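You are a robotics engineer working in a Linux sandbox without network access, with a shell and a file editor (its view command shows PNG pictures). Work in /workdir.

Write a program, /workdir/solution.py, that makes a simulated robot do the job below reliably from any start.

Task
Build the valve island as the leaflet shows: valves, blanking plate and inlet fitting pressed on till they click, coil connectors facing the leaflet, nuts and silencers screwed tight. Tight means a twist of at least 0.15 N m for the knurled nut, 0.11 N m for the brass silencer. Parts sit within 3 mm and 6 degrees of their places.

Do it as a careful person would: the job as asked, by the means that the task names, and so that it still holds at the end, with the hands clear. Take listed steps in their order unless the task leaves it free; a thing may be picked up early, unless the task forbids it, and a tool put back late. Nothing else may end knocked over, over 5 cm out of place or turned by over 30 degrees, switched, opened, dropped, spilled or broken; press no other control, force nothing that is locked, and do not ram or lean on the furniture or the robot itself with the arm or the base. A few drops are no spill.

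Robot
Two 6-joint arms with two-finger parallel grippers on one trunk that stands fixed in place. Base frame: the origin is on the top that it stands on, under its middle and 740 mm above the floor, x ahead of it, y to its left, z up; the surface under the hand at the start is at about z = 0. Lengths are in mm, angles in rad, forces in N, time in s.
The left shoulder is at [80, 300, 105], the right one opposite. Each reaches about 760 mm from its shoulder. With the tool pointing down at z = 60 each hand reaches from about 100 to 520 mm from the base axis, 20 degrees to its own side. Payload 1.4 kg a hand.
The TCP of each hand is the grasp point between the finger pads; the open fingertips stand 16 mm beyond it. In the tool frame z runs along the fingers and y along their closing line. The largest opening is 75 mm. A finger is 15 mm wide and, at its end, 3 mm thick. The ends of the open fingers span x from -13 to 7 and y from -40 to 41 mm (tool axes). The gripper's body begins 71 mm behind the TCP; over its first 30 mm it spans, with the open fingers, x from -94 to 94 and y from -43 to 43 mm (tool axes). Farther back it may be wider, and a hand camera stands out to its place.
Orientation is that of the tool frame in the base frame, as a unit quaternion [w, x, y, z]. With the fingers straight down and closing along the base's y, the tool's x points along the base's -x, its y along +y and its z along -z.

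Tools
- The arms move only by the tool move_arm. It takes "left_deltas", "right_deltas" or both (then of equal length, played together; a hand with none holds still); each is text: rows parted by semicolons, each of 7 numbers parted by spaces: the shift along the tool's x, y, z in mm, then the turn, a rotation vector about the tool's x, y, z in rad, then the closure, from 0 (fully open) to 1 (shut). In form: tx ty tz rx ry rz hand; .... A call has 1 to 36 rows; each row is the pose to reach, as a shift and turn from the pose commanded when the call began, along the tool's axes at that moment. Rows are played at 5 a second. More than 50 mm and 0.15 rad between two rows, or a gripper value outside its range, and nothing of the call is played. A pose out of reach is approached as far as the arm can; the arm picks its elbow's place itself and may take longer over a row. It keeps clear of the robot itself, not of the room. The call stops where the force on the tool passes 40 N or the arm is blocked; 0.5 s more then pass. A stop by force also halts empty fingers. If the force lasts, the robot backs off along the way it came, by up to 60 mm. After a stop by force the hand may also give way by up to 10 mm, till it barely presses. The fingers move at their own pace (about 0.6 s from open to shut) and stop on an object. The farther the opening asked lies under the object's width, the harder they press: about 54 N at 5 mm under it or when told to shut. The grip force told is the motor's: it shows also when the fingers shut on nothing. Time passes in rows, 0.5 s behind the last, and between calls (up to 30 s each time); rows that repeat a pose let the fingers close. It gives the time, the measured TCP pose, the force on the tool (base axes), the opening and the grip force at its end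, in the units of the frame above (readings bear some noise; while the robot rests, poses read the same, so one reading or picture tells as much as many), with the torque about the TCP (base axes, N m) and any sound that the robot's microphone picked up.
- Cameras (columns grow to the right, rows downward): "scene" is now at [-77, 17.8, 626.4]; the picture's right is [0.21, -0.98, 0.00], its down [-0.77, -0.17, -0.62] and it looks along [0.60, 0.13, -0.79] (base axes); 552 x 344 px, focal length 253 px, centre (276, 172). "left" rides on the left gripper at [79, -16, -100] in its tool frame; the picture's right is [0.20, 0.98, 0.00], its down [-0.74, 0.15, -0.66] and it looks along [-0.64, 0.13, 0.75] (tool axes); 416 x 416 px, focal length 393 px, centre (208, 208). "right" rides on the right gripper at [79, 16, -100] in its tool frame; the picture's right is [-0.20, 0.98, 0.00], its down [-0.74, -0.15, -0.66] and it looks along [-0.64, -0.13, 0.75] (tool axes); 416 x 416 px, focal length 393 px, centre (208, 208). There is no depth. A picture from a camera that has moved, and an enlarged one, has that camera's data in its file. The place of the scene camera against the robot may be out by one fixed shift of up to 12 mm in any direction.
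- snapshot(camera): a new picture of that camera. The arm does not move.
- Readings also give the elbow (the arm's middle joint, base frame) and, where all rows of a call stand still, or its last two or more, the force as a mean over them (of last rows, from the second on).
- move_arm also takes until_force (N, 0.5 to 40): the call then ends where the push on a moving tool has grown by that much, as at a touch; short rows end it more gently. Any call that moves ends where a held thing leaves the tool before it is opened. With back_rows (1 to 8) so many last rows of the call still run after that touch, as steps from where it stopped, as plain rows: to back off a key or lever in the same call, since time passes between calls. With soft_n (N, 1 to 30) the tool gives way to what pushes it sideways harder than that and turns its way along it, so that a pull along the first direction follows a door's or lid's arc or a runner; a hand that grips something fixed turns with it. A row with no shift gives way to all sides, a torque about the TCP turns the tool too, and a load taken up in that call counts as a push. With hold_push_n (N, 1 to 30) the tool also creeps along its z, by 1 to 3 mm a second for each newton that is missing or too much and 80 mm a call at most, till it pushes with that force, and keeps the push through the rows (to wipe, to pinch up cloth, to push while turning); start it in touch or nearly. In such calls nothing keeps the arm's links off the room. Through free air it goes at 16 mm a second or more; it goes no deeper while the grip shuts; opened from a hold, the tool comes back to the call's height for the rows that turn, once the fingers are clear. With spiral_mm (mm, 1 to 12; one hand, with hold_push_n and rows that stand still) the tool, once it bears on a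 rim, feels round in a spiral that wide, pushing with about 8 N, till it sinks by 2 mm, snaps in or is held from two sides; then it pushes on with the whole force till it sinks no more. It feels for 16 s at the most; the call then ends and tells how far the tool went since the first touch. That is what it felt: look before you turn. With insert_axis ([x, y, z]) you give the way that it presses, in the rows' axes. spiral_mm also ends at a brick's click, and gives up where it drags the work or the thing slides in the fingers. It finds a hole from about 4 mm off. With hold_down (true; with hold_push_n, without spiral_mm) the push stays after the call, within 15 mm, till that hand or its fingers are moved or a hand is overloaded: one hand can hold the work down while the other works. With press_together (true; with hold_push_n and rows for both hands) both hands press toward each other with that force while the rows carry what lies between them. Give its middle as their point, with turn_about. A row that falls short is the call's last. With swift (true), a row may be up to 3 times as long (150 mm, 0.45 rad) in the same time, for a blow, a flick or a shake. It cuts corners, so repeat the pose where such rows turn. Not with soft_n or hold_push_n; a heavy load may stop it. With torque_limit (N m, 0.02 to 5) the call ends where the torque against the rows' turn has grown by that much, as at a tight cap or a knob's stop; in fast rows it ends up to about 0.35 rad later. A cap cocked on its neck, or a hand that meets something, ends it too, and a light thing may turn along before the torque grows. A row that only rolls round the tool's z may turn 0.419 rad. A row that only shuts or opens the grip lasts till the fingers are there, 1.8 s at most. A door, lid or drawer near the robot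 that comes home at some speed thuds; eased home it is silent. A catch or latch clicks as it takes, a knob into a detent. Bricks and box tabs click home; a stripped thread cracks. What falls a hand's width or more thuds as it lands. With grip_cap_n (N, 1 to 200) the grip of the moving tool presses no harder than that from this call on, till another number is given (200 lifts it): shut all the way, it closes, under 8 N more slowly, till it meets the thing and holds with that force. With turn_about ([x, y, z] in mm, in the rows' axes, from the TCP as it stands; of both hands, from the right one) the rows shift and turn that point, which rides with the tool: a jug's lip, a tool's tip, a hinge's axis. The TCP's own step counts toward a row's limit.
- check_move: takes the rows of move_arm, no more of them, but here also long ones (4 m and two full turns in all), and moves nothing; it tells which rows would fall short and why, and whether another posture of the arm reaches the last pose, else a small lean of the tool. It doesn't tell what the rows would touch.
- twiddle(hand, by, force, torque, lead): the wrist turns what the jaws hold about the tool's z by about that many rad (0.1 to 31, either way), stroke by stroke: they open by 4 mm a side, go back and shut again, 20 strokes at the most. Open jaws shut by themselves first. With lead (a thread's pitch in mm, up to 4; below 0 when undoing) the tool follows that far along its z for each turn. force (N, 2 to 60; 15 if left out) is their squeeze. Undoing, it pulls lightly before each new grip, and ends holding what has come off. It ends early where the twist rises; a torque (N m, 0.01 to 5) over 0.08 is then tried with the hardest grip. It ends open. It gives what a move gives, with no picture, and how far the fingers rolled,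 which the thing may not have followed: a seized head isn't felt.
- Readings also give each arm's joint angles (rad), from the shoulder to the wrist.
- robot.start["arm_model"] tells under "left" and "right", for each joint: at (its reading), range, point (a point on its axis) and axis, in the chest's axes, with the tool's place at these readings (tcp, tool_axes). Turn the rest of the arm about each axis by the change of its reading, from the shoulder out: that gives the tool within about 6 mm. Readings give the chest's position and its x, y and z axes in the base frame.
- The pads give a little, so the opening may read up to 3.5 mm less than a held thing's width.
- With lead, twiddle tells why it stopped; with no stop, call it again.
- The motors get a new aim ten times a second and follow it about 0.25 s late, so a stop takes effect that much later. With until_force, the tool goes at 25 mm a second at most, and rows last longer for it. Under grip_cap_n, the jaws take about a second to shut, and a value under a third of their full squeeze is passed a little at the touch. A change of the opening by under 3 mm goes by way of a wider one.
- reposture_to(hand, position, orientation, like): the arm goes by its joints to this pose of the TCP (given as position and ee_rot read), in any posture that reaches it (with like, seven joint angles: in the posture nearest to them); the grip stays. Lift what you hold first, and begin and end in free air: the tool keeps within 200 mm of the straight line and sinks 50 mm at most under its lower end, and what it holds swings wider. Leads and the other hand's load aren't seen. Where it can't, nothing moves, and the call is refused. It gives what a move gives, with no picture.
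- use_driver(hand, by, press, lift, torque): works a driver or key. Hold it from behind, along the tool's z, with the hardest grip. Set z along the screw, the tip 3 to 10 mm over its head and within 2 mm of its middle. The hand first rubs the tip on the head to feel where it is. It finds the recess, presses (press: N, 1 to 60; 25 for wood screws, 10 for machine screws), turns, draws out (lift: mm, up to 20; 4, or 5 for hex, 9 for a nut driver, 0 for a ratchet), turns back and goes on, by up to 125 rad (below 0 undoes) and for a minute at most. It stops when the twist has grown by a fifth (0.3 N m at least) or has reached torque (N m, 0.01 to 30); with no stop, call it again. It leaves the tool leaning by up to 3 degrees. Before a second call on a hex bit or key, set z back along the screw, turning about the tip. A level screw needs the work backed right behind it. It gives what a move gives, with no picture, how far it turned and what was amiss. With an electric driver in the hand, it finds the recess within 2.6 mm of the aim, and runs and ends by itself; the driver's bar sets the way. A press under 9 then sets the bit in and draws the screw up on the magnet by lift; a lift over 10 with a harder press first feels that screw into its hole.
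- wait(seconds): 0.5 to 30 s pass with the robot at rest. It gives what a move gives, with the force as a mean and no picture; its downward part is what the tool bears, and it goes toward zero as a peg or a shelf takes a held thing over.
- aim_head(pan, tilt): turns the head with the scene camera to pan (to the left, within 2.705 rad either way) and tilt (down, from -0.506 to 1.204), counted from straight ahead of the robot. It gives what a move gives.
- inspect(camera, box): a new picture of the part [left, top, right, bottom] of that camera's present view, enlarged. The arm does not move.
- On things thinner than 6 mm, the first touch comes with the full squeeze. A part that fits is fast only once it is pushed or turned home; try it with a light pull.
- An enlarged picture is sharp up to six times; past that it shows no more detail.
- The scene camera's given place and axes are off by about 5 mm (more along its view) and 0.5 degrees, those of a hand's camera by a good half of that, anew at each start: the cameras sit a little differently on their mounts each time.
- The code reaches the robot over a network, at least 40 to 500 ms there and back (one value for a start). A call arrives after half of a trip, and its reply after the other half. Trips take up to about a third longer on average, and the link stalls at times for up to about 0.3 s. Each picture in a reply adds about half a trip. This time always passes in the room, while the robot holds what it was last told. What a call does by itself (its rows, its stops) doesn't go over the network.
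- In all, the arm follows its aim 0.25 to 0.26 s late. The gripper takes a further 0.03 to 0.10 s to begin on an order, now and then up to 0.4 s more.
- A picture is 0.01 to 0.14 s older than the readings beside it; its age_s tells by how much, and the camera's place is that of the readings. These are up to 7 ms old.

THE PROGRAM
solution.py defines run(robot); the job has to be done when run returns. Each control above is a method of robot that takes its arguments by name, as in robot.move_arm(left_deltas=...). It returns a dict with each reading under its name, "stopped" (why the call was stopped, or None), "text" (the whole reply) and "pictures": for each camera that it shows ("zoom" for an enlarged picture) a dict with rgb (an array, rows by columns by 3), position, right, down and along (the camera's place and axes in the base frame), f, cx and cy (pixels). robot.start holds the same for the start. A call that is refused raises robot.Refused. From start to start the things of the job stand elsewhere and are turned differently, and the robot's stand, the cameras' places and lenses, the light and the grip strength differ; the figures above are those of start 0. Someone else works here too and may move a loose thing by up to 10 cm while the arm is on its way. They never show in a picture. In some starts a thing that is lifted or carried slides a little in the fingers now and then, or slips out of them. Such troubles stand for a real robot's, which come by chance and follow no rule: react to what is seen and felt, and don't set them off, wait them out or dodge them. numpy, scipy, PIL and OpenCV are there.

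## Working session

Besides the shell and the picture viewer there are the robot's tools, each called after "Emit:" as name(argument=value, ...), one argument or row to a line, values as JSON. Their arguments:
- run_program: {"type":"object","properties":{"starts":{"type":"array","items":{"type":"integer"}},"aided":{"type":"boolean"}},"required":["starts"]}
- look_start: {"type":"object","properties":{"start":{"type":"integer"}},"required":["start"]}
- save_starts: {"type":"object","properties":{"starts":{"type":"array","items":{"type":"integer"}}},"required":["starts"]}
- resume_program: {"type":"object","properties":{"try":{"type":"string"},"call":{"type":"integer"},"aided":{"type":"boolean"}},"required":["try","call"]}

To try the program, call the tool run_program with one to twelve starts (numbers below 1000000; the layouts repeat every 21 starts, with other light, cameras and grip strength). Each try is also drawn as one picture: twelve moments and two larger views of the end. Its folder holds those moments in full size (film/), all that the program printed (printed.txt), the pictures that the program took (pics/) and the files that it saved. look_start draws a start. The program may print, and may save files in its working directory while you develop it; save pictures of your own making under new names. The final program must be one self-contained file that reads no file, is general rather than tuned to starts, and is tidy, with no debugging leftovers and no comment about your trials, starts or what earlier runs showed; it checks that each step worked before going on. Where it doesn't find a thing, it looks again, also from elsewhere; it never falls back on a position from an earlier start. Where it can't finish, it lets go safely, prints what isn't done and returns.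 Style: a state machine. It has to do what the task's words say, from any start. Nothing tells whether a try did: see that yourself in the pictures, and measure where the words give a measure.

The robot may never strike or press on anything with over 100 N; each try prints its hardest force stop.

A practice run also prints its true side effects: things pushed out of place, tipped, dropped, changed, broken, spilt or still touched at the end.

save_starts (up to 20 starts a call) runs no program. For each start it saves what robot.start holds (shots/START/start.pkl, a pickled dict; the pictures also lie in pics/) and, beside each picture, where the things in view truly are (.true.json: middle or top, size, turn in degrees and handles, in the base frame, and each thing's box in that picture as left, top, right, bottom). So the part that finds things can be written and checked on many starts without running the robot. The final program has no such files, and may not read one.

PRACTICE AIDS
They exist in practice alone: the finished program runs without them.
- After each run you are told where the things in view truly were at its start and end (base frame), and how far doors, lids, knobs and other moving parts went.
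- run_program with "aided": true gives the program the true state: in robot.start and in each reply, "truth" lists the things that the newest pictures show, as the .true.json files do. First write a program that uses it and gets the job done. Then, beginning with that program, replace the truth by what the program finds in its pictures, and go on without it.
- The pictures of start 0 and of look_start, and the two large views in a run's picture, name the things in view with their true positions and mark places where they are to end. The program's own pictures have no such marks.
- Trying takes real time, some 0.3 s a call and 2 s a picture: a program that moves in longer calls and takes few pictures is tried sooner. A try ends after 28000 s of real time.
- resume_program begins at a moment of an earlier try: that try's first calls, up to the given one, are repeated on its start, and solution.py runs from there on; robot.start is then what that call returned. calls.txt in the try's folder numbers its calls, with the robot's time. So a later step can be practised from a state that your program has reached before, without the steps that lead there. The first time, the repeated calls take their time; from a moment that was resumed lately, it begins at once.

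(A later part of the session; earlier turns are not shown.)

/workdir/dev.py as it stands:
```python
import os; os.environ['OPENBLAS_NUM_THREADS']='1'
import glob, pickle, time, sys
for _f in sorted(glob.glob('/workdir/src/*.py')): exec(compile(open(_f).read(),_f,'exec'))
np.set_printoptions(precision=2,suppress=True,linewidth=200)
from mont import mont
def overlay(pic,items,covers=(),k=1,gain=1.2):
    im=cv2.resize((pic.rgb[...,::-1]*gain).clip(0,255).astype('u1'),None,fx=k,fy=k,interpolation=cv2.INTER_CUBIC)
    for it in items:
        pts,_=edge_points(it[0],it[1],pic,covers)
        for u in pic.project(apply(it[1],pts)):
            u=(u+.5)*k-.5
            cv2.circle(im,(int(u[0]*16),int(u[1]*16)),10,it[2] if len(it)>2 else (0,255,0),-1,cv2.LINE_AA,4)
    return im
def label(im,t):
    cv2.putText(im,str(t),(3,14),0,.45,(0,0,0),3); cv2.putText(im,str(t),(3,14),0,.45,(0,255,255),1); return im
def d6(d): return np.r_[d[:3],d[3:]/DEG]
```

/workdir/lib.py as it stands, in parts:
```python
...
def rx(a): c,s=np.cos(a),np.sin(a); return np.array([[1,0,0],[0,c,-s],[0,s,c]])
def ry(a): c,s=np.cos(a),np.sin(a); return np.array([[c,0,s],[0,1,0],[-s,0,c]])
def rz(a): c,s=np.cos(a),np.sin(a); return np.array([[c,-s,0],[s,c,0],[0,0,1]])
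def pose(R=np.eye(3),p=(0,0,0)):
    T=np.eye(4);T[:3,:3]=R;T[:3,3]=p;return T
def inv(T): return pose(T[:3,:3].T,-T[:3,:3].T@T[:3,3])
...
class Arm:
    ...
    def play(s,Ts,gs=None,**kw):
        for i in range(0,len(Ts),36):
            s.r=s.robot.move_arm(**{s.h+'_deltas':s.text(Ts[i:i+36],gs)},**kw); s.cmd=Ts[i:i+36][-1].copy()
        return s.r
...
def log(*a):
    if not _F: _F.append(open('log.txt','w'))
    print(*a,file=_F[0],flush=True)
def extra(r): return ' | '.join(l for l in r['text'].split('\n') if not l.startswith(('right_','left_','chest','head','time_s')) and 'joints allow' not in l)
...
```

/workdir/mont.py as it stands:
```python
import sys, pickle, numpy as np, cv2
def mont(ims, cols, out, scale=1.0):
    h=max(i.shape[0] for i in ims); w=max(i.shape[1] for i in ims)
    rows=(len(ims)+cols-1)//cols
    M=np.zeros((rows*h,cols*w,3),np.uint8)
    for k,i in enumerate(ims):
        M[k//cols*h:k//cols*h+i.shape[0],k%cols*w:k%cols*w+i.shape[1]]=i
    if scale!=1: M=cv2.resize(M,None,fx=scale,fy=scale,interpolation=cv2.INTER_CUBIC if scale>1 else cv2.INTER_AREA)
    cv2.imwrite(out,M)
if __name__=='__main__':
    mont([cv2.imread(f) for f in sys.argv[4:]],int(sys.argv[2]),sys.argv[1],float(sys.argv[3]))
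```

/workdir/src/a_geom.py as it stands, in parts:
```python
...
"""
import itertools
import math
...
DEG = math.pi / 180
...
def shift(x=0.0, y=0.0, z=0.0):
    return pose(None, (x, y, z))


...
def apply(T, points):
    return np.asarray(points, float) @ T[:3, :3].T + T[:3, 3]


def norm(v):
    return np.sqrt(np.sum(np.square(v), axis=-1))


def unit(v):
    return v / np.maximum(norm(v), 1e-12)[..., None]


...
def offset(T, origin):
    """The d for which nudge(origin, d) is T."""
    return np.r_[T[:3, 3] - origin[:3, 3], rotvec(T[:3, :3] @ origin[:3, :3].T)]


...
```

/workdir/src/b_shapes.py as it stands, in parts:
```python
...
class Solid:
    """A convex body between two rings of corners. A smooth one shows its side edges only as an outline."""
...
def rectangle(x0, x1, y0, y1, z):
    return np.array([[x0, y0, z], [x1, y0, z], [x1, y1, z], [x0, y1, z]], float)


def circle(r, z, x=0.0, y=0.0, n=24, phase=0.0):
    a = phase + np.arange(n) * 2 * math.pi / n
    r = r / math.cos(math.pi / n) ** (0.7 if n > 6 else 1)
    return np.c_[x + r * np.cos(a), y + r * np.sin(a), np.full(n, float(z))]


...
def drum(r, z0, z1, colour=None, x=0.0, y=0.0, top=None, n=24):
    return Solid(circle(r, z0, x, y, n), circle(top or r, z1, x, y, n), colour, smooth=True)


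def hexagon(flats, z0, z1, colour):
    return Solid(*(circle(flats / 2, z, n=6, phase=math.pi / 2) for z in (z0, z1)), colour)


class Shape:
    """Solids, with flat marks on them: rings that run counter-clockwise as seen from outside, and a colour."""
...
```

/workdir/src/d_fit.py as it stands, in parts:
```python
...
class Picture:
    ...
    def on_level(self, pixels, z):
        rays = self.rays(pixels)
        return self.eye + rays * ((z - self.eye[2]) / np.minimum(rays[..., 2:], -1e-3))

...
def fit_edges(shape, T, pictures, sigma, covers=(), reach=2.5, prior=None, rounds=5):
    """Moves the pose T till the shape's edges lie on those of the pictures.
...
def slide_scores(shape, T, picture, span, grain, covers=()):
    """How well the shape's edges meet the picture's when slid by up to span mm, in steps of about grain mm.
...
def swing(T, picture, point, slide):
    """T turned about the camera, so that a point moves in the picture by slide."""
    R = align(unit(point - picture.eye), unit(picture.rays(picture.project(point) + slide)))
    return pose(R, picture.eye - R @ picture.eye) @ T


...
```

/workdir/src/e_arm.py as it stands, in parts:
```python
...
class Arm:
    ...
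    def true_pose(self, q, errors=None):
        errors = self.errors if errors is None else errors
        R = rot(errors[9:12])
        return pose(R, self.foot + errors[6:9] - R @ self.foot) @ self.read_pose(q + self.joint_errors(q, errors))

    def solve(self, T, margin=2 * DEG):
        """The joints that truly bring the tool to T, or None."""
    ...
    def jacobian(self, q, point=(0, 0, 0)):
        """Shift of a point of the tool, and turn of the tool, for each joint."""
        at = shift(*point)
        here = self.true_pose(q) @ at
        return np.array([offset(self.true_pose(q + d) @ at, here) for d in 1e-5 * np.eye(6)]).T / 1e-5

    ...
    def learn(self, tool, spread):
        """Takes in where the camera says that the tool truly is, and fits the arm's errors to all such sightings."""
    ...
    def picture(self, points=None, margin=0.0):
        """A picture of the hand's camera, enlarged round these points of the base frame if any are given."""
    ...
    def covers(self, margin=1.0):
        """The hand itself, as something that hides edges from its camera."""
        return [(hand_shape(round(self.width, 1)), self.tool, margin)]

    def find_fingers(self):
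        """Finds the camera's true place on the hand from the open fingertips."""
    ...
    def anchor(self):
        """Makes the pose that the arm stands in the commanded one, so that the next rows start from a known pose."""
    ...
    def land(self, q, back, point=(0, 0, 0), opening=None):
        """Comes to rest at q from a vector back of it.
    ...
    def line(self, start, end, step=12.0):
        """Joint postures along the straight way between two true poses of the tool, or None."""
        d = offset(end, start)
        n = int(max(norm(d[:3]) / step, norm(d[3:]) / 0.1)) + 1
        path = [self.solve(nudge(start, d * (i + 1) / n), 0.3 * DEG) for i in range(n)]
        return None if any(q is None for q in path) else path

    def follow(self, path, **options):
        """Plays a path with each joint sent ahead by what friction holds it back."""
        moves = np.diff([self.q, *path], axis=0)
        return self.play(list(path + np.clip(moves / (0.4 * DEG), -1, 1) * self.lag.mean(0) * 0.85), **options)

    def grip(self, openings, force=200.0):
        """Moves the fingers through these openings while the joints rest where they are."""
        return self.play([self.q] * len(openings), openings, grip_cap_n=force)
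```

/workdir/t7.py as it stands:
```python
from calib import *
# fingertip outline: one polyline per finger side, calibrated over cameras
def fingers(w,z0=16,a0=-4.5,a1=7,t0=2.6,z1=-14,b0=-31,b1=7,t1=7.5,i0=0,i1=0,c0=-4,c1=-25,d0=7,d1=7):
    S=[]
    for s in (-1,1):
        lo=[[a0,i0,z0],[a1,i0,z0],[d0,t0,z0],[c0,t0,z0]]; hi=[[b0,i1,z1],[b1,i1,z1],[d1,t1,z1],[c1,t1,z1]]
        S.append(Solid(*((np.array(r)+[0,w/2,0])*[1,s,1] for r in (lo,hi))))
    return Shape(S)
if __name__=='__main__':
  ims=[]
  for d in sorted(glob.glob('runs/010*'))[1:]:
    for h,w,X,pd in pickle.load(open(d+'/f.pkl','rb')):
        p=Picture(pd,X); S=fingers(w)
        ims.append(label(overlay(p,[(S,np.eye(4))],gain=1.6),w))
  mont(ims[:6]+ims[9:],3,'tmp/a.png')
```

View /workdir/start0/pics/000_scene.png

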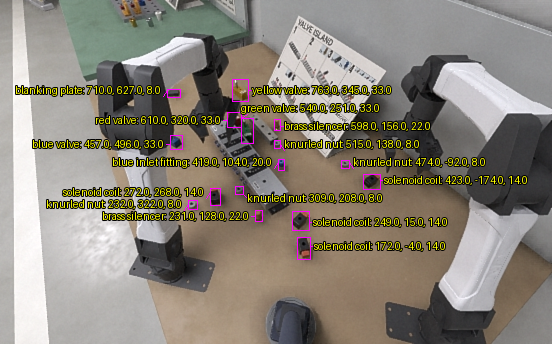

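```bash
cd /workdir; time python3 t4.py 2>&1 | cut -c1-600; python3 -c "
import json
d=json.load(open('shots/12/pics/000_scene.true.json'))
for t in d['things']: print(t)" | cut -c1-260; cat t8.py
```

```text
H=33.77(0.13) L=184.71(0.05) W=37.77(0.01) gx=12.48(0.01) gy=34.03(0.02) x0=-115.12(0.05) e0=-165.57(0.07) e1=165.01(0.06) ai=117.92(0.05) hy=0.06(0.03) hr=5.24(0.02) py0=-20.08(0.02) py1=19.99(0.02) pr0=3.97(0.02) pr1=2.76(0.02) ph=4.88(0.04) ph2=7.24(0.04) pt0=2.72(0.02) pt1=1.53(0.02) lx=14.12(0.03) ly0=-31.49(0.03) ly1=-22.40(0.02) gz=0.27(0.03) dr=2.50(0.01) dy=9.01(0.02)
[[ -0.709   0.706   0.001 420.219]
 [ -0.706  -0.709   0.001 219.013]
 [  0.001   0.      1.      2.776]
 [  0.      0.      0.      1.   ]]
[-0.549 -0.092 -2.175 -4.178 -0.006  1.225] [22.332 -2.597 16.581  0.086 -0.78  -0.454  0.001  0.001  0.   ]
[[-0.352 -0.515 -0.105 -0.709 -0.312 -1.018]
 [ 0.175  0.2   -0.475  0.814 -0.083 -0.383]
 [ 0.675  0.809  0.321  0.735  0.281  0.806]
 [-0.037 -0.683 -0.033 -0.438  0.148 -0.376]
 [-0.497  0.193  0.266 -0.4   -0.012  0.825]]
w=11.79(0.06) l=34.46(0.14) h=27.99(0.22) h2=33.11(0.23) w2=12.29(0.07) y2=1.18(0.10) l2=34.50(0.14) sy=19.44(0.12) r=3.05(0.04) z1=55.63(0.29) r2=3.36(0.09) z2=68.76(0.39) r3=3.00(1.50) lx=10.60(0.11) ly0=-30.72(0.14) ly1=-22.71(0.12) by=-8.38(0.11) br=2.69(0.05) bz=0.63(0.11)
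w=12.46(0.04) l=34.08(0.10) h=17.14(0.07) lx=12.46(0.07) ly0=-34.14(0.12) ly1=-23.37(0.09)
w=11.52(0.07) y0=-21.24(0.62) y1=9.75(0.64) h=27.78(0.15) cw=8.34(0.06) y2=21.50(0.65) c0=2.20(0.14) c1=23.61(0.14) hy=-5.19(0.63) hr=4.57(0.06)
r=11.09(0.05) h=14.49(0.09) hr=4.12(0.03)
r0=4.19(0.11) z0=8.99(0.16) fl=18.00(0.09) z1=16.75(0.18) r1=8.33(0.05) z2=39.97(0.25) r2=7.88(0.04) r3=6.41(0.05) z3=41.98(0.25)
r0=4.77(0.06) z0=11.81(0.22) fl=17.02(0.11) z1=14.49(0.14) r1=8.70(0.04) z2=35.10(0.20) r2=8.10(0.04) z3=36.19(0.20) z4=39.17(0.20) hr=3.77(0.03)
{'name': 'solenoid coil', 'centre': [189.0, 86.0, 14.0], 'size': [24.0, 44.0, 28.0], 'yaw': -86.0, 'tilt': 0, 'foot_top_z': [0.0, 28.0], 'box': [300, 200, 312, 218]}
{'name': 'solenoid coil', 'centre': [243.0, 239.0, 14.0], 'size': [24.0, 44.0, 28.0], 'yaw': 96.0, 'tilt': 0, 'foot_top_z': [0.0, 28.0], 'box': [264, 165, 275, 181]}
{'name': 'solenoid coil', 'centre': [351.0, 70.0, 14.0], 'size': [24.0, 44.0, 28.0], 'yaw': -71.0, 'tilt': 0, 'foot_top_z': [0.0, 28.0], 'box': [328, 162, 336, 177]}
{'name': 'solenoid coil', 'centre': [365.0, -156.0, 14.0], 'size': [24.0, 44.0, 28.0], 'yaw': 155.0, 'tilt': 0, 'foot_top_z': [0.0, 28.0], 'box': [395, 186, 415, 203]}
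{'name': 'blue valve', 'centre': [379.0, 493.0, 33.0], 'size': [26.0, 70.0, 66.0], 'yaw': 15.0, 'tilt': 0, 'foot_top_z': [0.0, 66.0], 'box': [216, 107, 237, 126]}
{'name': 'knurled nut', 'centre': [120.0, -30.0, 8.0], 'size': [23.0, 23.0, 16.0], 'yaw': -1.0, 'tilt': 0, 'foot_top_z': [0.0, 16.0], 'box': [332, 245, 341, 255]}
{'name': 'red valve', 'centre': [332.0, 321.0, 33.0], 'size': [26.0, 70.0, 66.0], 'yaw': -131.0, 'tilt': 0, 'foot_top_z': [0.0, 66.0], 'box': [249, 132, 271, 153]}
{'name': 'knurled nut', 'centre': [479.0, 166.0, 8.0], 'size': [23.0, 23.0, 16.0], 'yaw': -68.0, 'tilt': 0, 'foot_top_z': [0.0, 16.0], 'box': [315, 130, 322, 137]}
{'name': 'green valve', 'centre': [651.0, 332.0, 33.0], 'size': [26.0, 70.0, 66.0], 'yaw': -19.0, 'tilt': 0, 'foot_top_z': [0.0, 66.0], 'box': [289, 77, 306, 99]}
{'name': 'knurled nut', 'centre': [155.0, -70.0, 8.0], 'size': [23.0, 23.0, 16.0], 'yaw': 25.0, 'tilt': 0, 'foot_top_z': [0.0, 16.0], 'box': [351, 240, 360, 250]}
{'name': 'yellow valve', 'centre': [780.0, 536.0, 33.0], 'size': [26.0, 70.0, 66.0], 'yaw': 60.0, 'tilt': 0, 'foot_top_z': [0.0, 66.0], 'box': [261, 51, 276, 68]}
{'name': 'knurled nut', 'centre': [252.0, 28.0, 8.0], 'size': [23.0, 23.0, 16.0], 'yaw': -178.0, 'tilt': 0, 'foot_top_z': [0.0, 16.0], 'box': [329, 196, 337, 204]}
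{'name': 'brass silencer', 'centre': [699.0, 397.0, 22.0], 'size': [18.0, 21.0, 43.0], 'yaw': -70.0, 'tilt': 0, 'foot_top_z': [0.0, 43.0], 'box': [286, 73, 290, 83]}
{'name': 'brass silencer', 'centre': [303.0, -30.0, 22.0], 'size': [18.0, 21.0, 43.0], 'yaw': -172.0, 'tilt': 0, 'foot_top_z': [0.0, 43.0], 'box': [354, 187, 364, 198]}
{'name': 'blue inlet fitting', 'centre': [472.0, 387.0, 20.0], 'size': [18.0, 20.0, 40.0], 'yaw': 91.0, 'tilt': 0, 'foot_top_z': [0.0, 40.0], 'box': [261, 107, 266, 117]}
{'name': 'blanking plate', 'centre': [538.0, 460.0, 8.0], 'size': [26.0, 70.0, 16.0], 'yaw': 92.0, 'tilt': 0, 'foot_top_z': [0.0, 16.0], 'box': [249, 91, 263, 106]}
from calib import *
from t7 import fingers
def F(z0=16,a0=-4.5,a1=7,t0=2.6,z1=-11,b0=-28.3,b1=7,t1=7.,i0=0,i1=0,c0=-4,c1=-22,d0=7,d1=7): return fingers(1000,z0,a0,a1,t0,z1,b0,b1,t1,i0,i1,c0,c1,d0,d1)
G=[]
for d in sorted(glob.glob('runs/010*')):
  for hh in ('left','right'):
    P=[]
    for k,(h,w,X,pd) in enumerate(pickle.load(open(d+'/f.pkl','rb'))):
        if h!=hh: continue
        for s in ((-1,),(1,),(-1,1))[k%3]: P.append(Picture(pd,shift(0,s*(500-w/2),0)@X))
    f=fit_edges(F(),np.eye(4),P,[3,3,3,1e-5,1e-5,1e-5],reach=5,rounds=7); print(f.T[:3,3],f.support)
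    G.append([P,f.T,[3,3,3,1e-5,.005,1e-5],()])
calibrate(F,G,'a0 t0 b0 t1 i0 i1 d0'.split()); print(np.array([g[1][:3,3] for g in G]))
real	0m14.938s
user	0m14.671s
sys	0m0.182s
```

Emit:
look_start(
  start=12,
)

```text
time_s: 0.0
left_position: [172.1, 530.2, 122.4]
left_ee_rot: [-0.01, -0.004, 1.0, -0.008]
left_ft_force: [0.1, -0.2, 0.4]
left_moment: [-0.03, -0.04, 0.01]
left_gripper_width: 75.1
left_grasp_force: 0.1
left_joint angles: [-0.972, 0.045, 0.0, 1.794, 1.326, 1.578, -0.963]
left_elbow: [78.0, 325.9, 369.0]
right_position: [387.2, -219.6, 122.5]
right_ee_rot: [-0.012, -0.004, 1.0, 0.003]
right_ft_force: [-0.2, 0.3, 0.7]
right_moment: [-0.01, -0.03, -0.01]
right_gripper_width: 75.1
right_grasp_force: 0.1
right_joint angles: [0.209, 0.445, 0.0, 1.292, 1.426, 1.562, 0.201]
right_elbow: [191.0, -272.0, 343.0]
chest position: [0.1, -0.1, 105.0]
chest axes: [[1.0, 0.0, 0.0], [0.0, 1.0, 0.0], [0.0, 0.0, 1.0]]
head pan, tilt: [0.483, 0.991]
pictures: runs/012_start12/pics/000_scene.png, runs/012_start12/pics/000_right.png, runs/012_start12/pics/000_left.png
```

```bash
cd /workdir; python3 mont.py tmp/a.png 1 2.5 shots/12/pics/000_scene.png; ls runs/008_start12/pics | head -60 | tr '\n' ' '
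```

```text
000_left.json 000_left.png 000_right.json 000_right.png 000_scene.json 000_scene.png 003_scene.json 003_scene.png 004_zoom.json 004_zoom.png 005_zoom.json 005_zoom.png 006_zoom.json 006_zoom.png 007_zoom.json 007_zoom.png 008_zoom.json 008_zoom.png 011_left.json 011_left.png 012_zoom.json 012_zoom.png 016_left.json 016_left.png 017_zoom.json 017_zoom.png 018_zoom.json 018_zoom.png 019_zoom.json 019_zoom.png 020_zoom.json 020_zoom.png 021_zoom.json 021_zoom.png 024_left.json 024_left.png 025_zoom.json 025_zoom.png 026_zoom.json 026_zoom.png 027_zoom.json 027_zoom.png 028_zoom.json 028_zoom.png 029_zoom.json 029_zoom.png 033_left.json 033_left.png 034_zoom.json 034_zoom.png 035_zoom.json 035_zoom.png 036_zoom.json 036_zoom.png 037_zoom.json 037_zoom.png 040_left.json 040_left.png 041_zoom.json 041_zoom.png 
```

View /workdir/tmp/a.png

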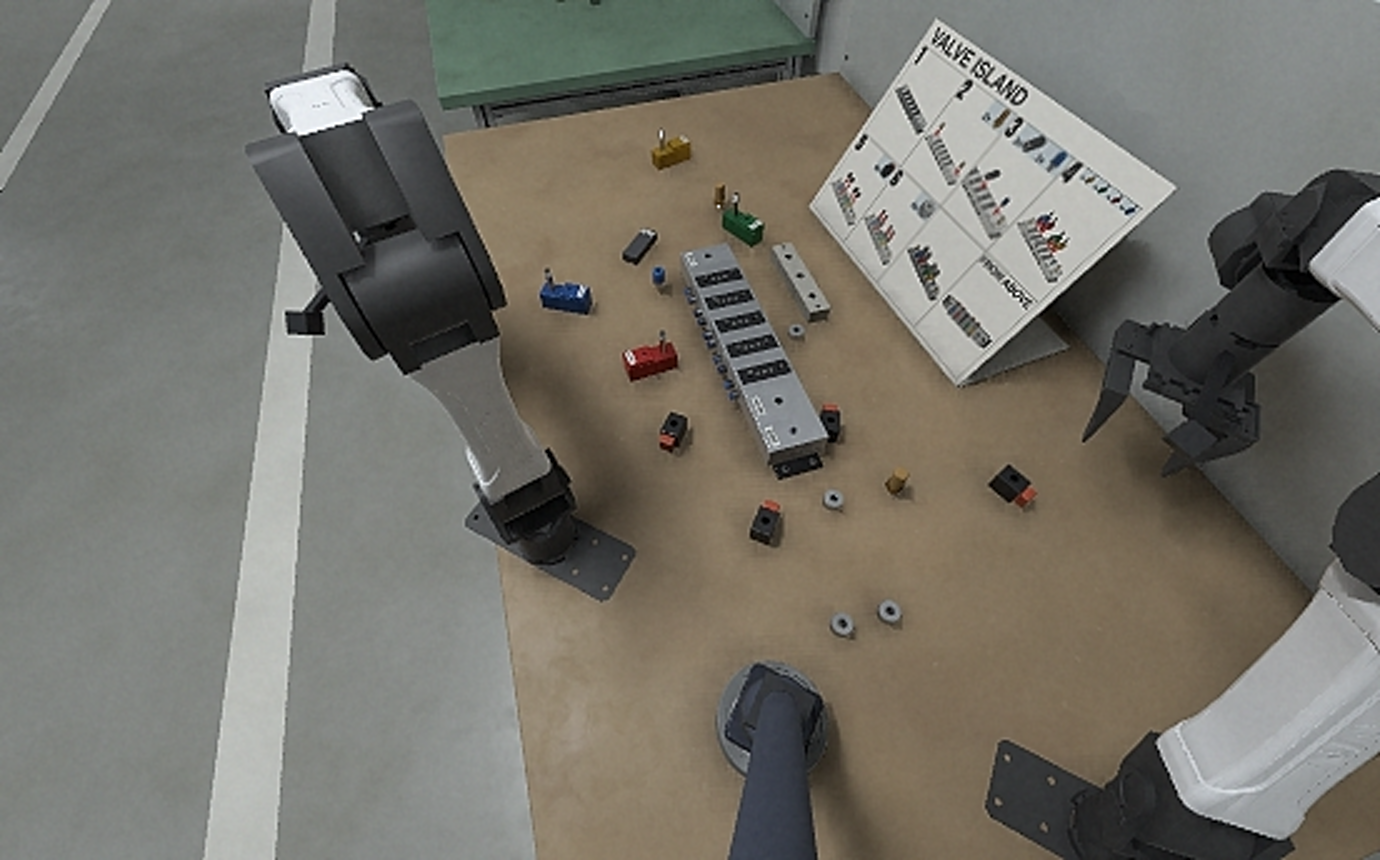

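```bash
cd /workdir; cat > src/c_parts.py <<'EOF'
# ----------------------------------------------------------------------------------------------------------
# The things of the job. A part's frame lies in the middle of its underside.
# ----------------------------------------------------------------------------------------------------------

DECK = 34.0
STATIONS = -115.0 + 46.0 * np.arange(5)
EXHAUSTS, INLET = (-165.0, 165.0), 118.0
STEM_Y, COIL_HOLE_Y = 20.0, -5.5
VALVE_COLOURS = ("blue", "red", "green", "yellow")


def manifold_shape():
    """Its x runs along it and its y toward the leaflet."""
    solids, marks = [box(-185, 185, -38, 38, 0, DECK, "steel")], []
    for x in STATIONS:
        marks.append((rectangle(x - 12.5, x + 12.5, -34, 34, DECK + 0.3), "black"))
        marks += [(circle(2.5, DECK + 0.3, x, y, 12), "steel") for y in (-9, 0, 9)]
        solids += [drum(r, DECK + 5, DECK + 7.2, "steel", x, y, r - 1.25, 12) for y, r in ((-20, 4), (20, 2.75))]
    for x in (*EXHAUSTS, INLET):
        marks += [(circle(5.25, DECK, x), "black"), (rectangle(x - 14, x + 14, -31.5, -22.5, DECK), "white")]
    return Shape(solids, marks)


def valve_shape(colour):
    return Shape([box(-12.5, 12.5, -35, 35, 0, 28, colour), box(-12.5, 12.5, -35, 1, 28, 33, colour),
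                  drum(4, 28, 66, "steel", y=STEM_Y, n=16)],
                 [(rectangle(-10.6, 10.6, -31, -23, 33), "white"), (circle(2.7, 33.6, 0, -8.5, 12), "black")])


MANIFOLD = manifold_shape()
SHAPES = {colour: valve_shape(colour) for colour in VALVE_COLOURS}
SHAPES["plate"] = Shape([box(-12.5, 12.5, -35, 35, 0, 16, "grey")], [(rectangle(-11, 11, -33, -24, 16), "white")])
SHAPES["coil"] = Shape([box(-12, 12, -22, 10, 0, 28, "black"), box(-8.5, 8.5, 10, 22, 4, 24, "orange")],
                       [(circle(4.6, 28, 0, COIL_HOLE_Y), "black")])
SHAPES["nut"] = Shape([drum(11.2, 3, 16, "steel")], [(circle(4.1, 16), "black")])
SHAPES["silencer"] = Shape([drum(4.5, 0, 9, "brass"), hexagon(18, 9, 16.5, "brass"),
                            drum(8.3, 16.5, 40, "brass", top=7.9), drum(7.9, 40, 43, "brass", top=6.2)])
SHAPES["fitting"] = Shape([drum(4.8, 0, 12, "steel"), hexagon(17.5, 12, 18, "steel"), drum(8.8, 18, 35, "blue"),
                           drum(8.1, 36, 40, "blue")], [(circle(3.8, 40), "black")])


@functools.lru_cache(maxsize=64)
def hand_shape(width):
    """The fingers at this opening, in the tool's frame; the two tips come first."""
    def ring(side, z, inner, outer):
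        return [(x, side * (width / 2 + y), z) for x, y in (*inner, *outer)]

    tips, roots = [], []
    for side in (-1, 1):
        end = ring(side, 16, [(-4, -0.1), (7, -0.1)], [(5, 3.6), (-4, 3.6)])
        pad = ring(side, -11, [(-30.8, 0.5), (7, 0.5)], [(7, 7.7), (-22, 7.7)])
        root = ring(side, -60, [(-75, 0.5), (7, 0.5)], [(7, 26), (-65, 26)])
        tips.append(Solid(end, pad))
        roots.append(Solid(pad, root))
    return Shape(tips + roots)


EOF
sed -i 's/^import itertools/import functools\nimport itertools/' src/a_geom.py
cat > probe.py <<'EOF'
from dev import *
from lib import log, extra
class Spy:
    """logs every call"""
    def __init__(s,robot): s._r=robot; s.n=0; s.truth={}
    def __getattr__(s,k):
        f=getattr(s._r,k)
        if k in('start','Refused'): return f
        def g(**kw):
            s.n+=1
            r=f(**kw); s.last=r
            if k not in('snapshot','inspect'):
                h=kw.get('hand') or ('right' if 'right_deltas' in kw else 'left')
                log('   #%d'%s.n,k,{a:b for a,b in kw.items() if not a.endswith('deltas') and a not in('position','orientation','hand')},'t',r.get('time_s'),'F',r.get(h+'_ft_force'),'M',r.get(h+'_moment'),'w',r.get(h+'_gripper_width'),r.get(h+'_grasp_force'),extra(r)[:400])
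            return r
        return g
def down(yaw,tilt=0): return rz(yaw)@ry(math.pi-tilt)
N=[0]
def show(name,pic,items,covers=()):
    N[0]+=1; cv2.imwrite('o%03d_%s.png'%(N[0],name),label(overlay(pic,items,covers),name))
def search(shape,T,p,c,span,turns,covers=(),grain=1.5):
    best=None
    for a in turns:
        T1=pose(rz(a*DEG),c-rz(a*DEG)@c)@T
        sc,sl=slide_scores(shape,T1,p,span,grain,covers); j=np.unravel_index(sc.argmax(),sc.shape)
        if best is None or sc.max()>best[0]: best=(sc.max(),swing(T1,p,c,sl[j]))
    return best
def view_pose(A,target,dist,tilt,roll,swing_=0):
    az=math.atan2(*(target-A.foot)[1::-1])
    R=rz(az)@ry(math.pi-tilt)@rx(swing_)@rz(roll)
    spot=A.mount[:3,3]+dist*unit(A.mount[:3,2]-.2*A.mount[:3,1])
    return A.solve(pose(R,target-R@spot))
def sight(A,M,first=False):
    p=A.picture(); c=p.on_level(p.middle-[0,80],DECK); cov=A.covers(2)
    s,T=search(MANIFOLD,M,p,c,40 if first else 20,(-6,-3,0,3,6),cov)
    f=fit_edges(MANIFOLD,T,[p],[30,30,30,.1,.1,.1],cov,reach=6,rounds=7)
    tool=M@inv(f.T)@A.tool
    r=tool[:3,3]-M[:3,3]; B=np.eye(6); B[:3,3:]=-np.cross(np.eye(3),r)
    log('sight %.2f %.2f'%(s,f.support),d6(offset(tool,A.tool))); show('man',p,[(MANIFOLD,f.T)],cov)
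    if f.support>.65: A.learn(tool,B@f.spread@B.T)
    log('   err',A.errors[:6]/DEG,A.errors[6:9],A.errors[9:]/DEG)
EOF
cat > solution.py <<'EOF'
import sys; sys.path.insert(0,'/workdir')
from probe import *
def run(robot):
    robot=Spy(robot); A=Arm(robot,'left'); A.anchor()
    M=pose(rz(-135*DEG),(421,219,0))
    first=True
    for x,dist,tilt,roll in ((120,230,5,0),(-120,220,15,0),(0,200,0,60),(60,200,20,-60),(130,180,-15,20)):
        q=view_pose(A,apply(M,[x,0,DECK]),dist,tilt*DEG,roll*DEG)
        if q is None: log('no',x); continue
        log('tool',A.true_pose(q)[:3,3])
        if A.true_pose(q)[2,3]<105:
            T=A.true_pose(q);T[2,3]=105;q=A.solve(T)
            if q is None: continue
        A.play([q])
        if first: log('fingers',A.find_fingers(),A.mount[:3,3])
        sight(A,M,first); first=False
    pickle.dump((A.errors,A.sightings,A.mount),open('arm.pkl','wb'))
EOF
```

```text
(no output)
```

Emit:
run_program(
  starts=[12],
  aided=true,
)

```text
start 12: the program ran to its end; ended at 8 s after 9 calls; force stops 0; side effects: none; picture: runs/013_start12/film.png
truly, at the start (base frame, mm): solenoid coil middle [189.0, 86.0, 14.0], turned -86.0 degrees; solenoid coil middle [243.0, 239.0, 14.0], turned 96.0 degrees; solenoid coil middle [351.0, 70.0, 14.0], turned -71.0 degrees; solenoid coil middle [365.0, -156.0, 14.0], turned 155.0 degrees; blue valve middle [379.0, 493.0, 33.0], turned 15.0 degrees; knurled nut middle [120.0, -30.0, 8.0], turned -1.0 degrees; red valve middle [332.0, 321.0, 33.0], turned -131.0 degrees; knurled nut middle [479.0, 166.0, 8.0], turned -68.0 degrees; green valve middle [651.0, 332.0, 33.0], turned -19.0 degrees; knurled nut middle [155.0, -70.0, 8.0], turned 25.0 degrees; yellow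 valve middle [780.0, 536.0, 33.0], turned 60.0 degrees; knurled nut middle [252.0, 28.0, 8.0], turned -178.0 degrees; brass silencer middle [699.0, 397.0, 22.0], turned -70.0 degrees; brass silencer middle [303.0, -30.0, 22.0], turned -172.0 degrees; blue inlet fitting middle [472.0, 387.0, 20.0], turned 91.0 degrees; blanking plate middle [538.0, 460.0, 8.0], turned 92.0 degrees
truly, at the end (base frame, mm): solenoid coil middle [189.0, 86.0, 14.0], turned -86.0 degrees; solenoid coil middle [243.0, 239.0, 14.0], turned 96.0 degrees; solenoid coil middle [351.0, 70.0, 14.0], turned -71.0 degrees; solenoid coil middle [365.0, -156.0, 14.0], turned 155.0 degrees; blue valve middle [379.0, 493.0, 33.0], turned 15.0 degrees; knurled nut middle [120.0, -30.0, 8.0], turned -1.0 degrees; red valve middle [332.0, 321.0, 33.0], turned -131.0 degrees; knurled nut middle [479.0, 166.0, 8.0], turned -68.0 degrees; green valve middle [651.0, 332.0, 33.0], turned -19.0 degrees; knurled nut middle [155.0, -70.0, 8.0], turned 25.0 degrees; yellow valve middle [780.0, 536.0, 33.0], turned 60.0 degrees; knurled nut middle [252.0, 28.0, 8.0], turned -178.0 degrees; brass silencer middle [699.0, 397.0, 22.0], turned -70.0 degrees; brass silencer middle [303.0, -30.0, 22.0], turned -172.0 degrees; blue inlet fitting middle [472.0, 387.0, 20.0], turned 91.0 degrees; blanking plate middle [538.0, 460.0, 8.0], turned 92.0 degrees
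```

```bash
cd /workdir; cat runs/013_start12/log.txt; python3 mont.py tmp/a.png 3 1 runs/013_start12/o*.png
```

```text
   #1 reposture_to {} t 0.8 F [0.4, -0.2, -0.3] M [-0.01, 0.0, -0.01] w 75.1 0.0 
tool [297.321 149.766 129.865]
   #2 move_arm {} t 3.5 F [-2.3, 1.6, -1.3] M [0.03, -0.03, -0.02] w 75.1 0.1 
fingers True [ 79.071 -17.072 -97.361]
sight 0.43 0.96 [-0.411 -5.78  -3.292 -1.234 -1.968 -1.068]
   err [-0.397 -0.162  0.002 -6.095  0.127  0.642] [-21.9     0.392  -3.477] [-0.008 -0.037 -0.004 -0.004  0.    -0.001]
tool [454.715 298.111 117.149]
   #6 move_arm {} t 5.7 F [-2.6, 0.4, -2.5] M [-0.07, 0.02, 0.0] w 75.1 0.0 
sight 0.55 0.98 [-1.05   2.451 -0.15   0.198  0.005 -0.445]
   err [ 0.022  0.108 -0.126 -6.349  0.244  1.27 ] [-24.744  -0.285  -1.976] [0.099 0.034 0.    0.005 0.002 0.014]
no 0
tool [342.495 171.902 103.467]
   #8 move_arm {} t 7.5 F [0.8, -0.6, 0.7] M [0.03, 0.02, -0.01] w 75.1 0.1 
sight 0.52 0.89 [ 1.003  1.176  0.194  0.066 -0.338 -0.15 ]
   err [-0.017  0.075 -0.413 -6.125  0.251  1.276] [-24.598   0.527  -3.301] [ 0.147  0.004 -0.     0.127 -0.032 -0.106]
no 130
```

View /workdir/tmp/a.png

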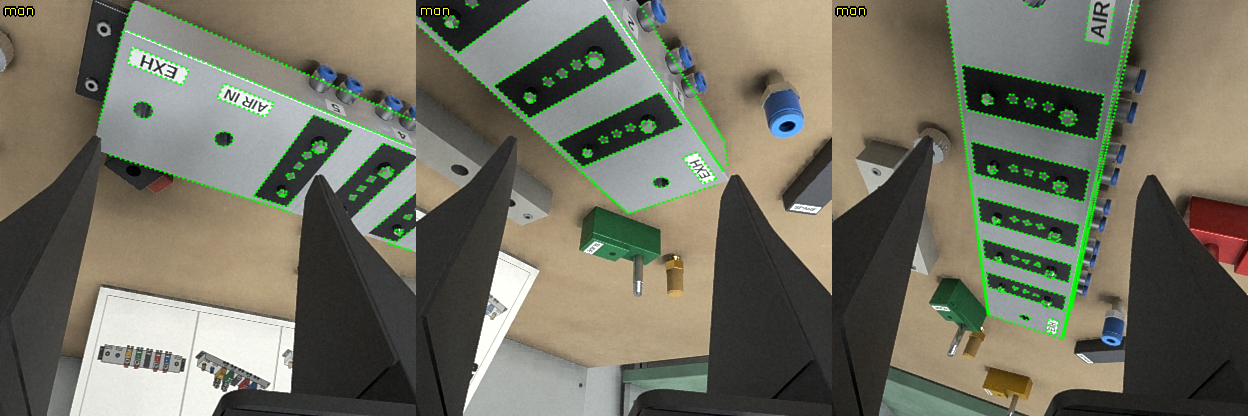

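```bash
cd /workdir; cat >> probe.py <<'EOF'
def setup(robot,side='left'):
    robot=Spy(robot); A=Arm(robot,side); A.anchor()
    A.errors,A.sightings,A.mount=pickle.load(open('/workdir/runs/013_start12/arm.pkl','rb'))
    return robot,A,pose(rz(-135*DEG),(421,219,0))
def goto(A,T,z=110):
    """up, over, down"""
    path=[]
    for U in (A.tool,T):
        U=U.copy(); U[2,3]=max(U[2,3],z); az=math.atan2(*(U[:3,3]-A.foot)[1::-1])
        for t in range(0,60,3):
            q=A.solve(pose(rz(az)@ry(-t*DEG)@rz(-az)@U[:3,:3],U[:3,3]))
            if q is not None: break
        path.append(q)
    A.play(path)
def look_part(A,kind,T,span=10):
    S=SHAPES[kind]; cov=A.covers(1.5); c=apply(T,S.centre)
    p=A.picture(apply(T,S.corners),span+4)
    s,T1=search(S,T,p,c,span,(0,),cov,.8); T1=pose(T[:3,:3],T1[:3,3])
    f=fit_edges(S,T1,[p],[5,5,1,.006,.006,.1],cov,prior=T); show(kind,p,[(S,f.T)],cov)
    log('look',kind,'%.2f %.2f'%(s,f.support),d6(offset(f.T,T))); return f.T
def pick(A,kind,T,grasp,opening,force=200):
    """grasp: tool pose in the part frame"""
    pre=shift(z=30)@T@grasp; A.opening=opening; goto(A,pre)
    A.land(A.solve(pre),[0,0,15]); T=look_part(A,kind,T)
    A.follow(A.line(A.tool,T@grasp,6)); log('at grasp',d6(offset(A.tool,T@grasp)))
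    A.grip([0],force)
    G=inv(A.tool)@T
    A.follow(A.line(A.tool,shift(z=25)@A.tool,8))
    return in_hand(A,kind,G)
REC=[]
def in_hand(A,kind,G,p=None):
    S=SHAPES[kind]; T=A.tool@G; cov=A.covers(1.)
    p=p or A.picture(apply(T,S.corners),5)
    f=fit_edges(S,T,[p],[2,2,2,.04,.04,.04],cov,reach=3,rounds=6); show('held',p,[(S,f.T)],cov)
    G2=inv(A.tool)@f.T; REC.append((kind,p,f.T,A.tool,A.width)); p._tones=None
    log('in hand %.2f'%f.support,d6(offset(G2,G)),'abs',d6(offset(G2,pose(down(math.pi/2).T))),'sd',d6(np.sqrt(np.diag(f.spread))),'w',A.width); return G2
def hover(A,M,kind,G,seat,h,others=()):
    """seat: part pose in manifold frame"""
    S=SHAPES[kind]; goto(A,M@shift(z=h)@seat@inv(G),135); L=M
    for i in range(4):
        want=L@shift(z=h+(6 if i==0 else 0))@seat
        A.land(A.solve(want@inv(G)),[0,0,22],G[:3,3]); log('landed',d6(offset(A.tool@G,want)))
        p=A.picture(apply(A.tool@G,S.corners),25)
        G=in_hand(A,kind,G,p)
        cov=A.covers(1.5)+[(S,A.tool@G,1)]+[(s,L@t,1) for s,t in others]
        f=fit_edges(MANIFOLD,L,[p],[2,2,2,.005,.005,.005],cov,reach=3,prior=M); L=f.T; show('hover',p,[(MANIFOLD,L)],cov)
        e=offset(inv(L)@A.tool@G,seat); log('hover %.2f'%f.support,'man',d6(offset(L,M)),'err',d6(e))
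        if i and norm(e[:2])<.5: break
    return L,G
KP=np.array([80,80,80,40,10,10])*1000.
PR=[]
def push(A,q,force,point,n=3):
    """joints q plus the spring offset for a force at a tool point"""
    d=A.jacobian(q,point)[:3].T@force/KP
    ok=A.play(list(np.linspace(A.aim,q+d,n+1)[1:])+[q+d]*2); PR.append((A.q,A.aim,A.force,A.moment)); return ok
EOF
cat > solution.py <<'EOF'
import sys; sys.path.insert(0,'/workdir')
from probe import *
def run(robot):
    robot,A,M=setup(robot)
    G=pick(A,'red',pose(rz(-131*DEG),(332,321,0)),pose(down(90*DEG),(0,-3,23)),44)
    seat=shift(STATIONS[1],0,DECK)
    L,G=hover(A,M,'red',G,seat,11)
    end=shift(z=-13)@A.tool
    A.follow(A.line(A.tool,end,2)); log('down',d6(offset(inv(L)@A.tool@G,seat)))
    for F in (4,8,12,16,20,25,30):
        push(A,A.q,-F*UP,G[:3,3]); log('push',F,d6(offset(inv(L)@A.tool@G,seat)))
    log(robot.last['text'])
    push(A,A.q,0*UP,G[:3,3],5); log('rest',d6(offset(inv(L)@A.tool@G,seat)))
    in_hand(A,'red',G)
    A.grip([36]); A.follow(A.line(A.tool,shift(z=30)@A.tool,6))
    look_part(A,'red',L@seat); log([t for t in robot.last['truth'] if 'red' in t['name']],apply(M@seat,[0,0,33]))
    pickle.dump(PR,open('pr.pkl','wb'))
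EOF
```

```text
(no output)
```

Emit:
run_program(
  starts=[12],
  aided=true,
)

```text
start 12: the program crashed; ended at 12 s after 9 calls; force stops 0; side effects: vi valve1 is still touched; picture: runs/014_start12/film.png
truly, at the start (base frame, mm): solenoid coil middle [189.0, 86.0, 14.0], turned -86.0 degrees; solenoid coil middle [243.0, 239.0, 14.0], turned 96.0 degrees; solenoid coil middle [351.0, 70.0, 14.0], turned -71.0 degrees; solenoid coil middle [365.0, -156.0, 14.0], turned 155.0 degrees; blue valve middle [379.0, 493.0, 33.0], turned 15.0 degrees; knurled nut middle [120.0, -30.0, 8.0], turned -1.0 degrees; red valve middle [332.0, 321.0, 33.0], turned -131.0 degrees; knurled nut middle [479.0, 166.0, 8.0], turned -68.0 degrees; green valve middle [651.0, 332.0, 33.0], turned -19.0 degrees; knurled nut middle [155.0, -70.0, 8.0], turned 25.0 degrees; yellow valve middle [780.0, 536.0, 33.0], turned 60.0 degrees; knurled nut middle [252.0, 28.0, 8.0], turned -178.0 degrees; brass silencer middle [699.0, 397.0, 22.0], turned -70.0 degrees; brass silencer middle [303.0, -30.0, 22.0], turned -172.0 degrees; blue inlet fitting middle [472.0, 387.0, 20.0], turned 91.0 degrees; blanking plate middle [538.0, 460.0, 8.0], turned 92.0 degrees
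truly, at the end (base frame, mm): solenoid coil middle [189.0, 86.0, 14.0], turned -86.0 degrees; solenoid coil middle [243.0, 239.0, 14.0], turned 96.0 degrees; solenoid coil middle [351.0, 70.0, 14.0], turned -71.0 degrees; solenoid coil middle [365.0, -156.0, 14.0], turned 155.0 degrees; blue valve middle [379.0, 493.0, 33.0], turned 15.0 degrees; knurled nut middle [120.0, -30.0, 8.0], turned -1.0 degrees; red valve middle [463.0, 268.0, 152.0], turned -136.0 degrees; knurled nut middle [479.0, 166.0, 8.0], turned -68.0 degrees; knurled nut middle [155.0, -70.0, 8.0], turned 25.0 degrees; yellow valve middle [780.0, 536.0, 33.0], turned 60.0 degrees; knurled nut middle [252.0, 28.0, 8.0], turned -178.0 degrees; brass silencer middle [303.0, -30.0, 22.0], turned -172.0 degrees; blue inlet fitting middle [472.0, 387.0, 20.0], turned 91.0 degrees; blanking plate middle [538.0, 460.0, 8.0], turned 92.0 degrees; leaflet middle [703.0, 36.0, 133.0], turned -131.0 degrees
Traceback (most recent call last):
  File "solution.py", line 7, in run
    L,G=hover(A,M,'red',G,seat,11)
        ~~~~~^^^^^^^^^^^^^^^^^^^^^
  File "/workdir/probe.py", line 83, in hover
    A.land(A.solve(want@inv(G)),[0,0,22],G[:3,3]); log('landed',d6(offset(A.tool@G,want)))
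    ~~~~~~^^^^^^^^^^^^^^^^^^^^^^^^^^^^^^^^^^^^^^^
  File "/workdir/src/e_arm.py", line 239, in land
    run = self.run_up(q, np.asarray(back, float), point)
  File "/workdir/src/e_arm.py", line 225, in run_up
    J = self.jacobian(q, point)[:3]
        ~~~~~~~~~~~~~^^^^^^^^^^
  File "/workdir/src/e_arm.py", line 106, in jacobian
    here = self.true_pose(q) @ at
           ~~~~~~~~~~~~~~^^^
  File "/workdir/src/e_arm.py", line 88, in true_pose
    return pose(R, self.foot + errors[6:9] - R @ self.foot) @ self.read_pose(q + self.joint_errors(q, errors))
                                                                                 ~~~~~~~~~~~~~~~~~^^^^^^^^^^^
  File "/workdir/src/e_arm.py", line 81, in joint_errors
    upper, fore, hand = math.sin(q[1]), math.sin(q[1] + q[2] - FOREARM_BEND), math.sin(q[1] + q[2] + q[3])
                                 ~^^^
TypeError: 'NoneType' object is not subscriptable
```

```bash
cd /workdir; d=$(ls -d runs/*|tail -1); cat $d/log.txt; python3 mont.py tmp/a.png 4 1 $d/o*.png
```

```text
   #1 reposture_to {} t 0.8 F [0.4, -0.2, -0.3] M [-0.01, 0.0, -0.01] w 75.1 0.0 
   #2 move_arm {} t 3.1 F [-2.6, 0.6, -1.2] M [0.02, -0.05, -0.02] w 44.1 0.1 
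   #3 move_arm {} t 5.9 F [-1.5, 0.6, -0.5] M [0.04, -0.03, 0.06] w 44.1 0.2 
look red 0.51 0.83 [ 1.153  1.01  -2.656 -0.583 -0.008  0.594]
   #5 move_arm {} t 7.8 F [0.8, -0.8, 0.7] M [0.0, 0.01, 0.04] w 44.1 0.1 
at grasp [-2.859 -0.271  0.593  0.603  0.373  0.036]
   #6 move_arm {'grip_cap_n': 200} t 9.0 F [1.2, -0.9, 1.0] M [0.0, 0.04, -0.04] w 25.5 49.8 
   #7 move_arm {} t 10.4 F [0.1, -0.2, -2.8] M [0.02, -0.01, 0.01] w 25.5 50.0 
in hand 0.77 [-0.445 -0.692  1.426 -1.346  0.296 -1.146] abs [-4.918  0.288 24.594 -0.865 -0.189 -1.105] sd [0.108 0.101 0.127 0.132 0.126 0.101] w 25.5
   #9 move_arm {} t 12.3 F [-1.7, 0.3, -1.9] M [0.06, 0.04, -0.05] w 25.5 49.9 
```

```bash
cd /workdir; sed -i 's/pose(down(90\*DEG),(0,-3,23))/pose(down(90*DEG,20*DEG),(0,-5,23))/' solution.py
sed -i 's/    A.follow(A.line(A.tool,T@grasp,6)); log/    A.land(A.solve(T@grasp),[0,0,30],[0,0,10]); log/' probe.py
```

```text
(no output)
```

Emit:
run_program(
  starts=[12],
  aided=true,
)

```text
start 12: the program ran to its end; ended at 43 s after 30 calls; force stops 0; side effects: none; picture: runs/015_start12/film.png
truly, at the start (base frame, mm): solenoid coil middle [189.0, 86.0, 14.0], turned -86.0 degrees; solenoid coil middle [243.0, 239.0, 14.0], turned 96.0 degrees; solenoid coil middle [351.0, 70.0, 14.0], turned -71.0 degrees; solenoid coil middle [365.0, -156.0, 14.0], turned 155.0 degrees; blue valve middle [379.0, 493.0, 33.0], turned 15.0 degrees; knurled nut middle [120.0, -30.0, 8.0], turned -1.0 degrees; red valve middle [332.0, 321.0, 33.0], turned -131.0 degrees; knurled nut middle [479.0, 166.0, 8.0], turned -68.0 degrees; green valve middle [651.0, 332.0, 33.0], turned -19.0 degrees; knurled nut middle [155.0, -70.0, 8.0], turned 25.0 degrees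; yellow valve middle [780.0, 536.0, 33.0], turned 60.0 degrees; knurled nut middle [252.0, 28.0, 8.0], turned -178.0 degrees; brass silencer middle [699.0, 397.0, 22.0], turned -70.0 degrees; brass silencer middle [303.0, -30.0, 22.0], turned -172.0 degrees; blue inlet fitting middle [472.0, 387.0, 20.0], turned 91.0 degrees; blanking plate middle [538.0, 460.0, 8.0], turned 92.0 degrees
truly, at the end (base frame, mm): solenoid coil middle [189.0, 86.0, 14.0], turned -86.0 degrees; solenoid coil middle [243.0, 239.0, 14.0], turned 96.0 degrees; solenoid coil middle [351.0, 70.0, 14.0], turned -71.0 degrees; solenoid coil middle [365.0, -156.0, 14.0], turned 155.0 degrees; blue valve middle [379.0, 493.0, 33.0], turned 15.0 degrees; knurled nut middle [120.0, -30.0, 8.0], turned -1.0 degrees; red valve middle [466.0, 268.0, 73.0], turned -135.0 degrees; knurled nut middle [479.0, 166.0, 8.0], turned -68.0 degrees; knurled nut middle [155.0, -70.0, 8.0], turned 25.0 degrees; yellow valve middle [780.0, 536.0, 33.0], turned 60.0 degrees; knurled nut middle [252.0, 28.0, 8.0], turned -178.0 degrees; brass silencer middle [303.0, -30.0, 22.0], turned -172.0 degrees; blue inlet fitting middle [472.0, 387.0, 20.0], turned 91.0 degrees; blanking plate middle [538.0, 460.0, 8.0], turned 92.0 degrees; leaflet middle [703.0, 36.0, 133.0], turned -131.0 degrees
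```

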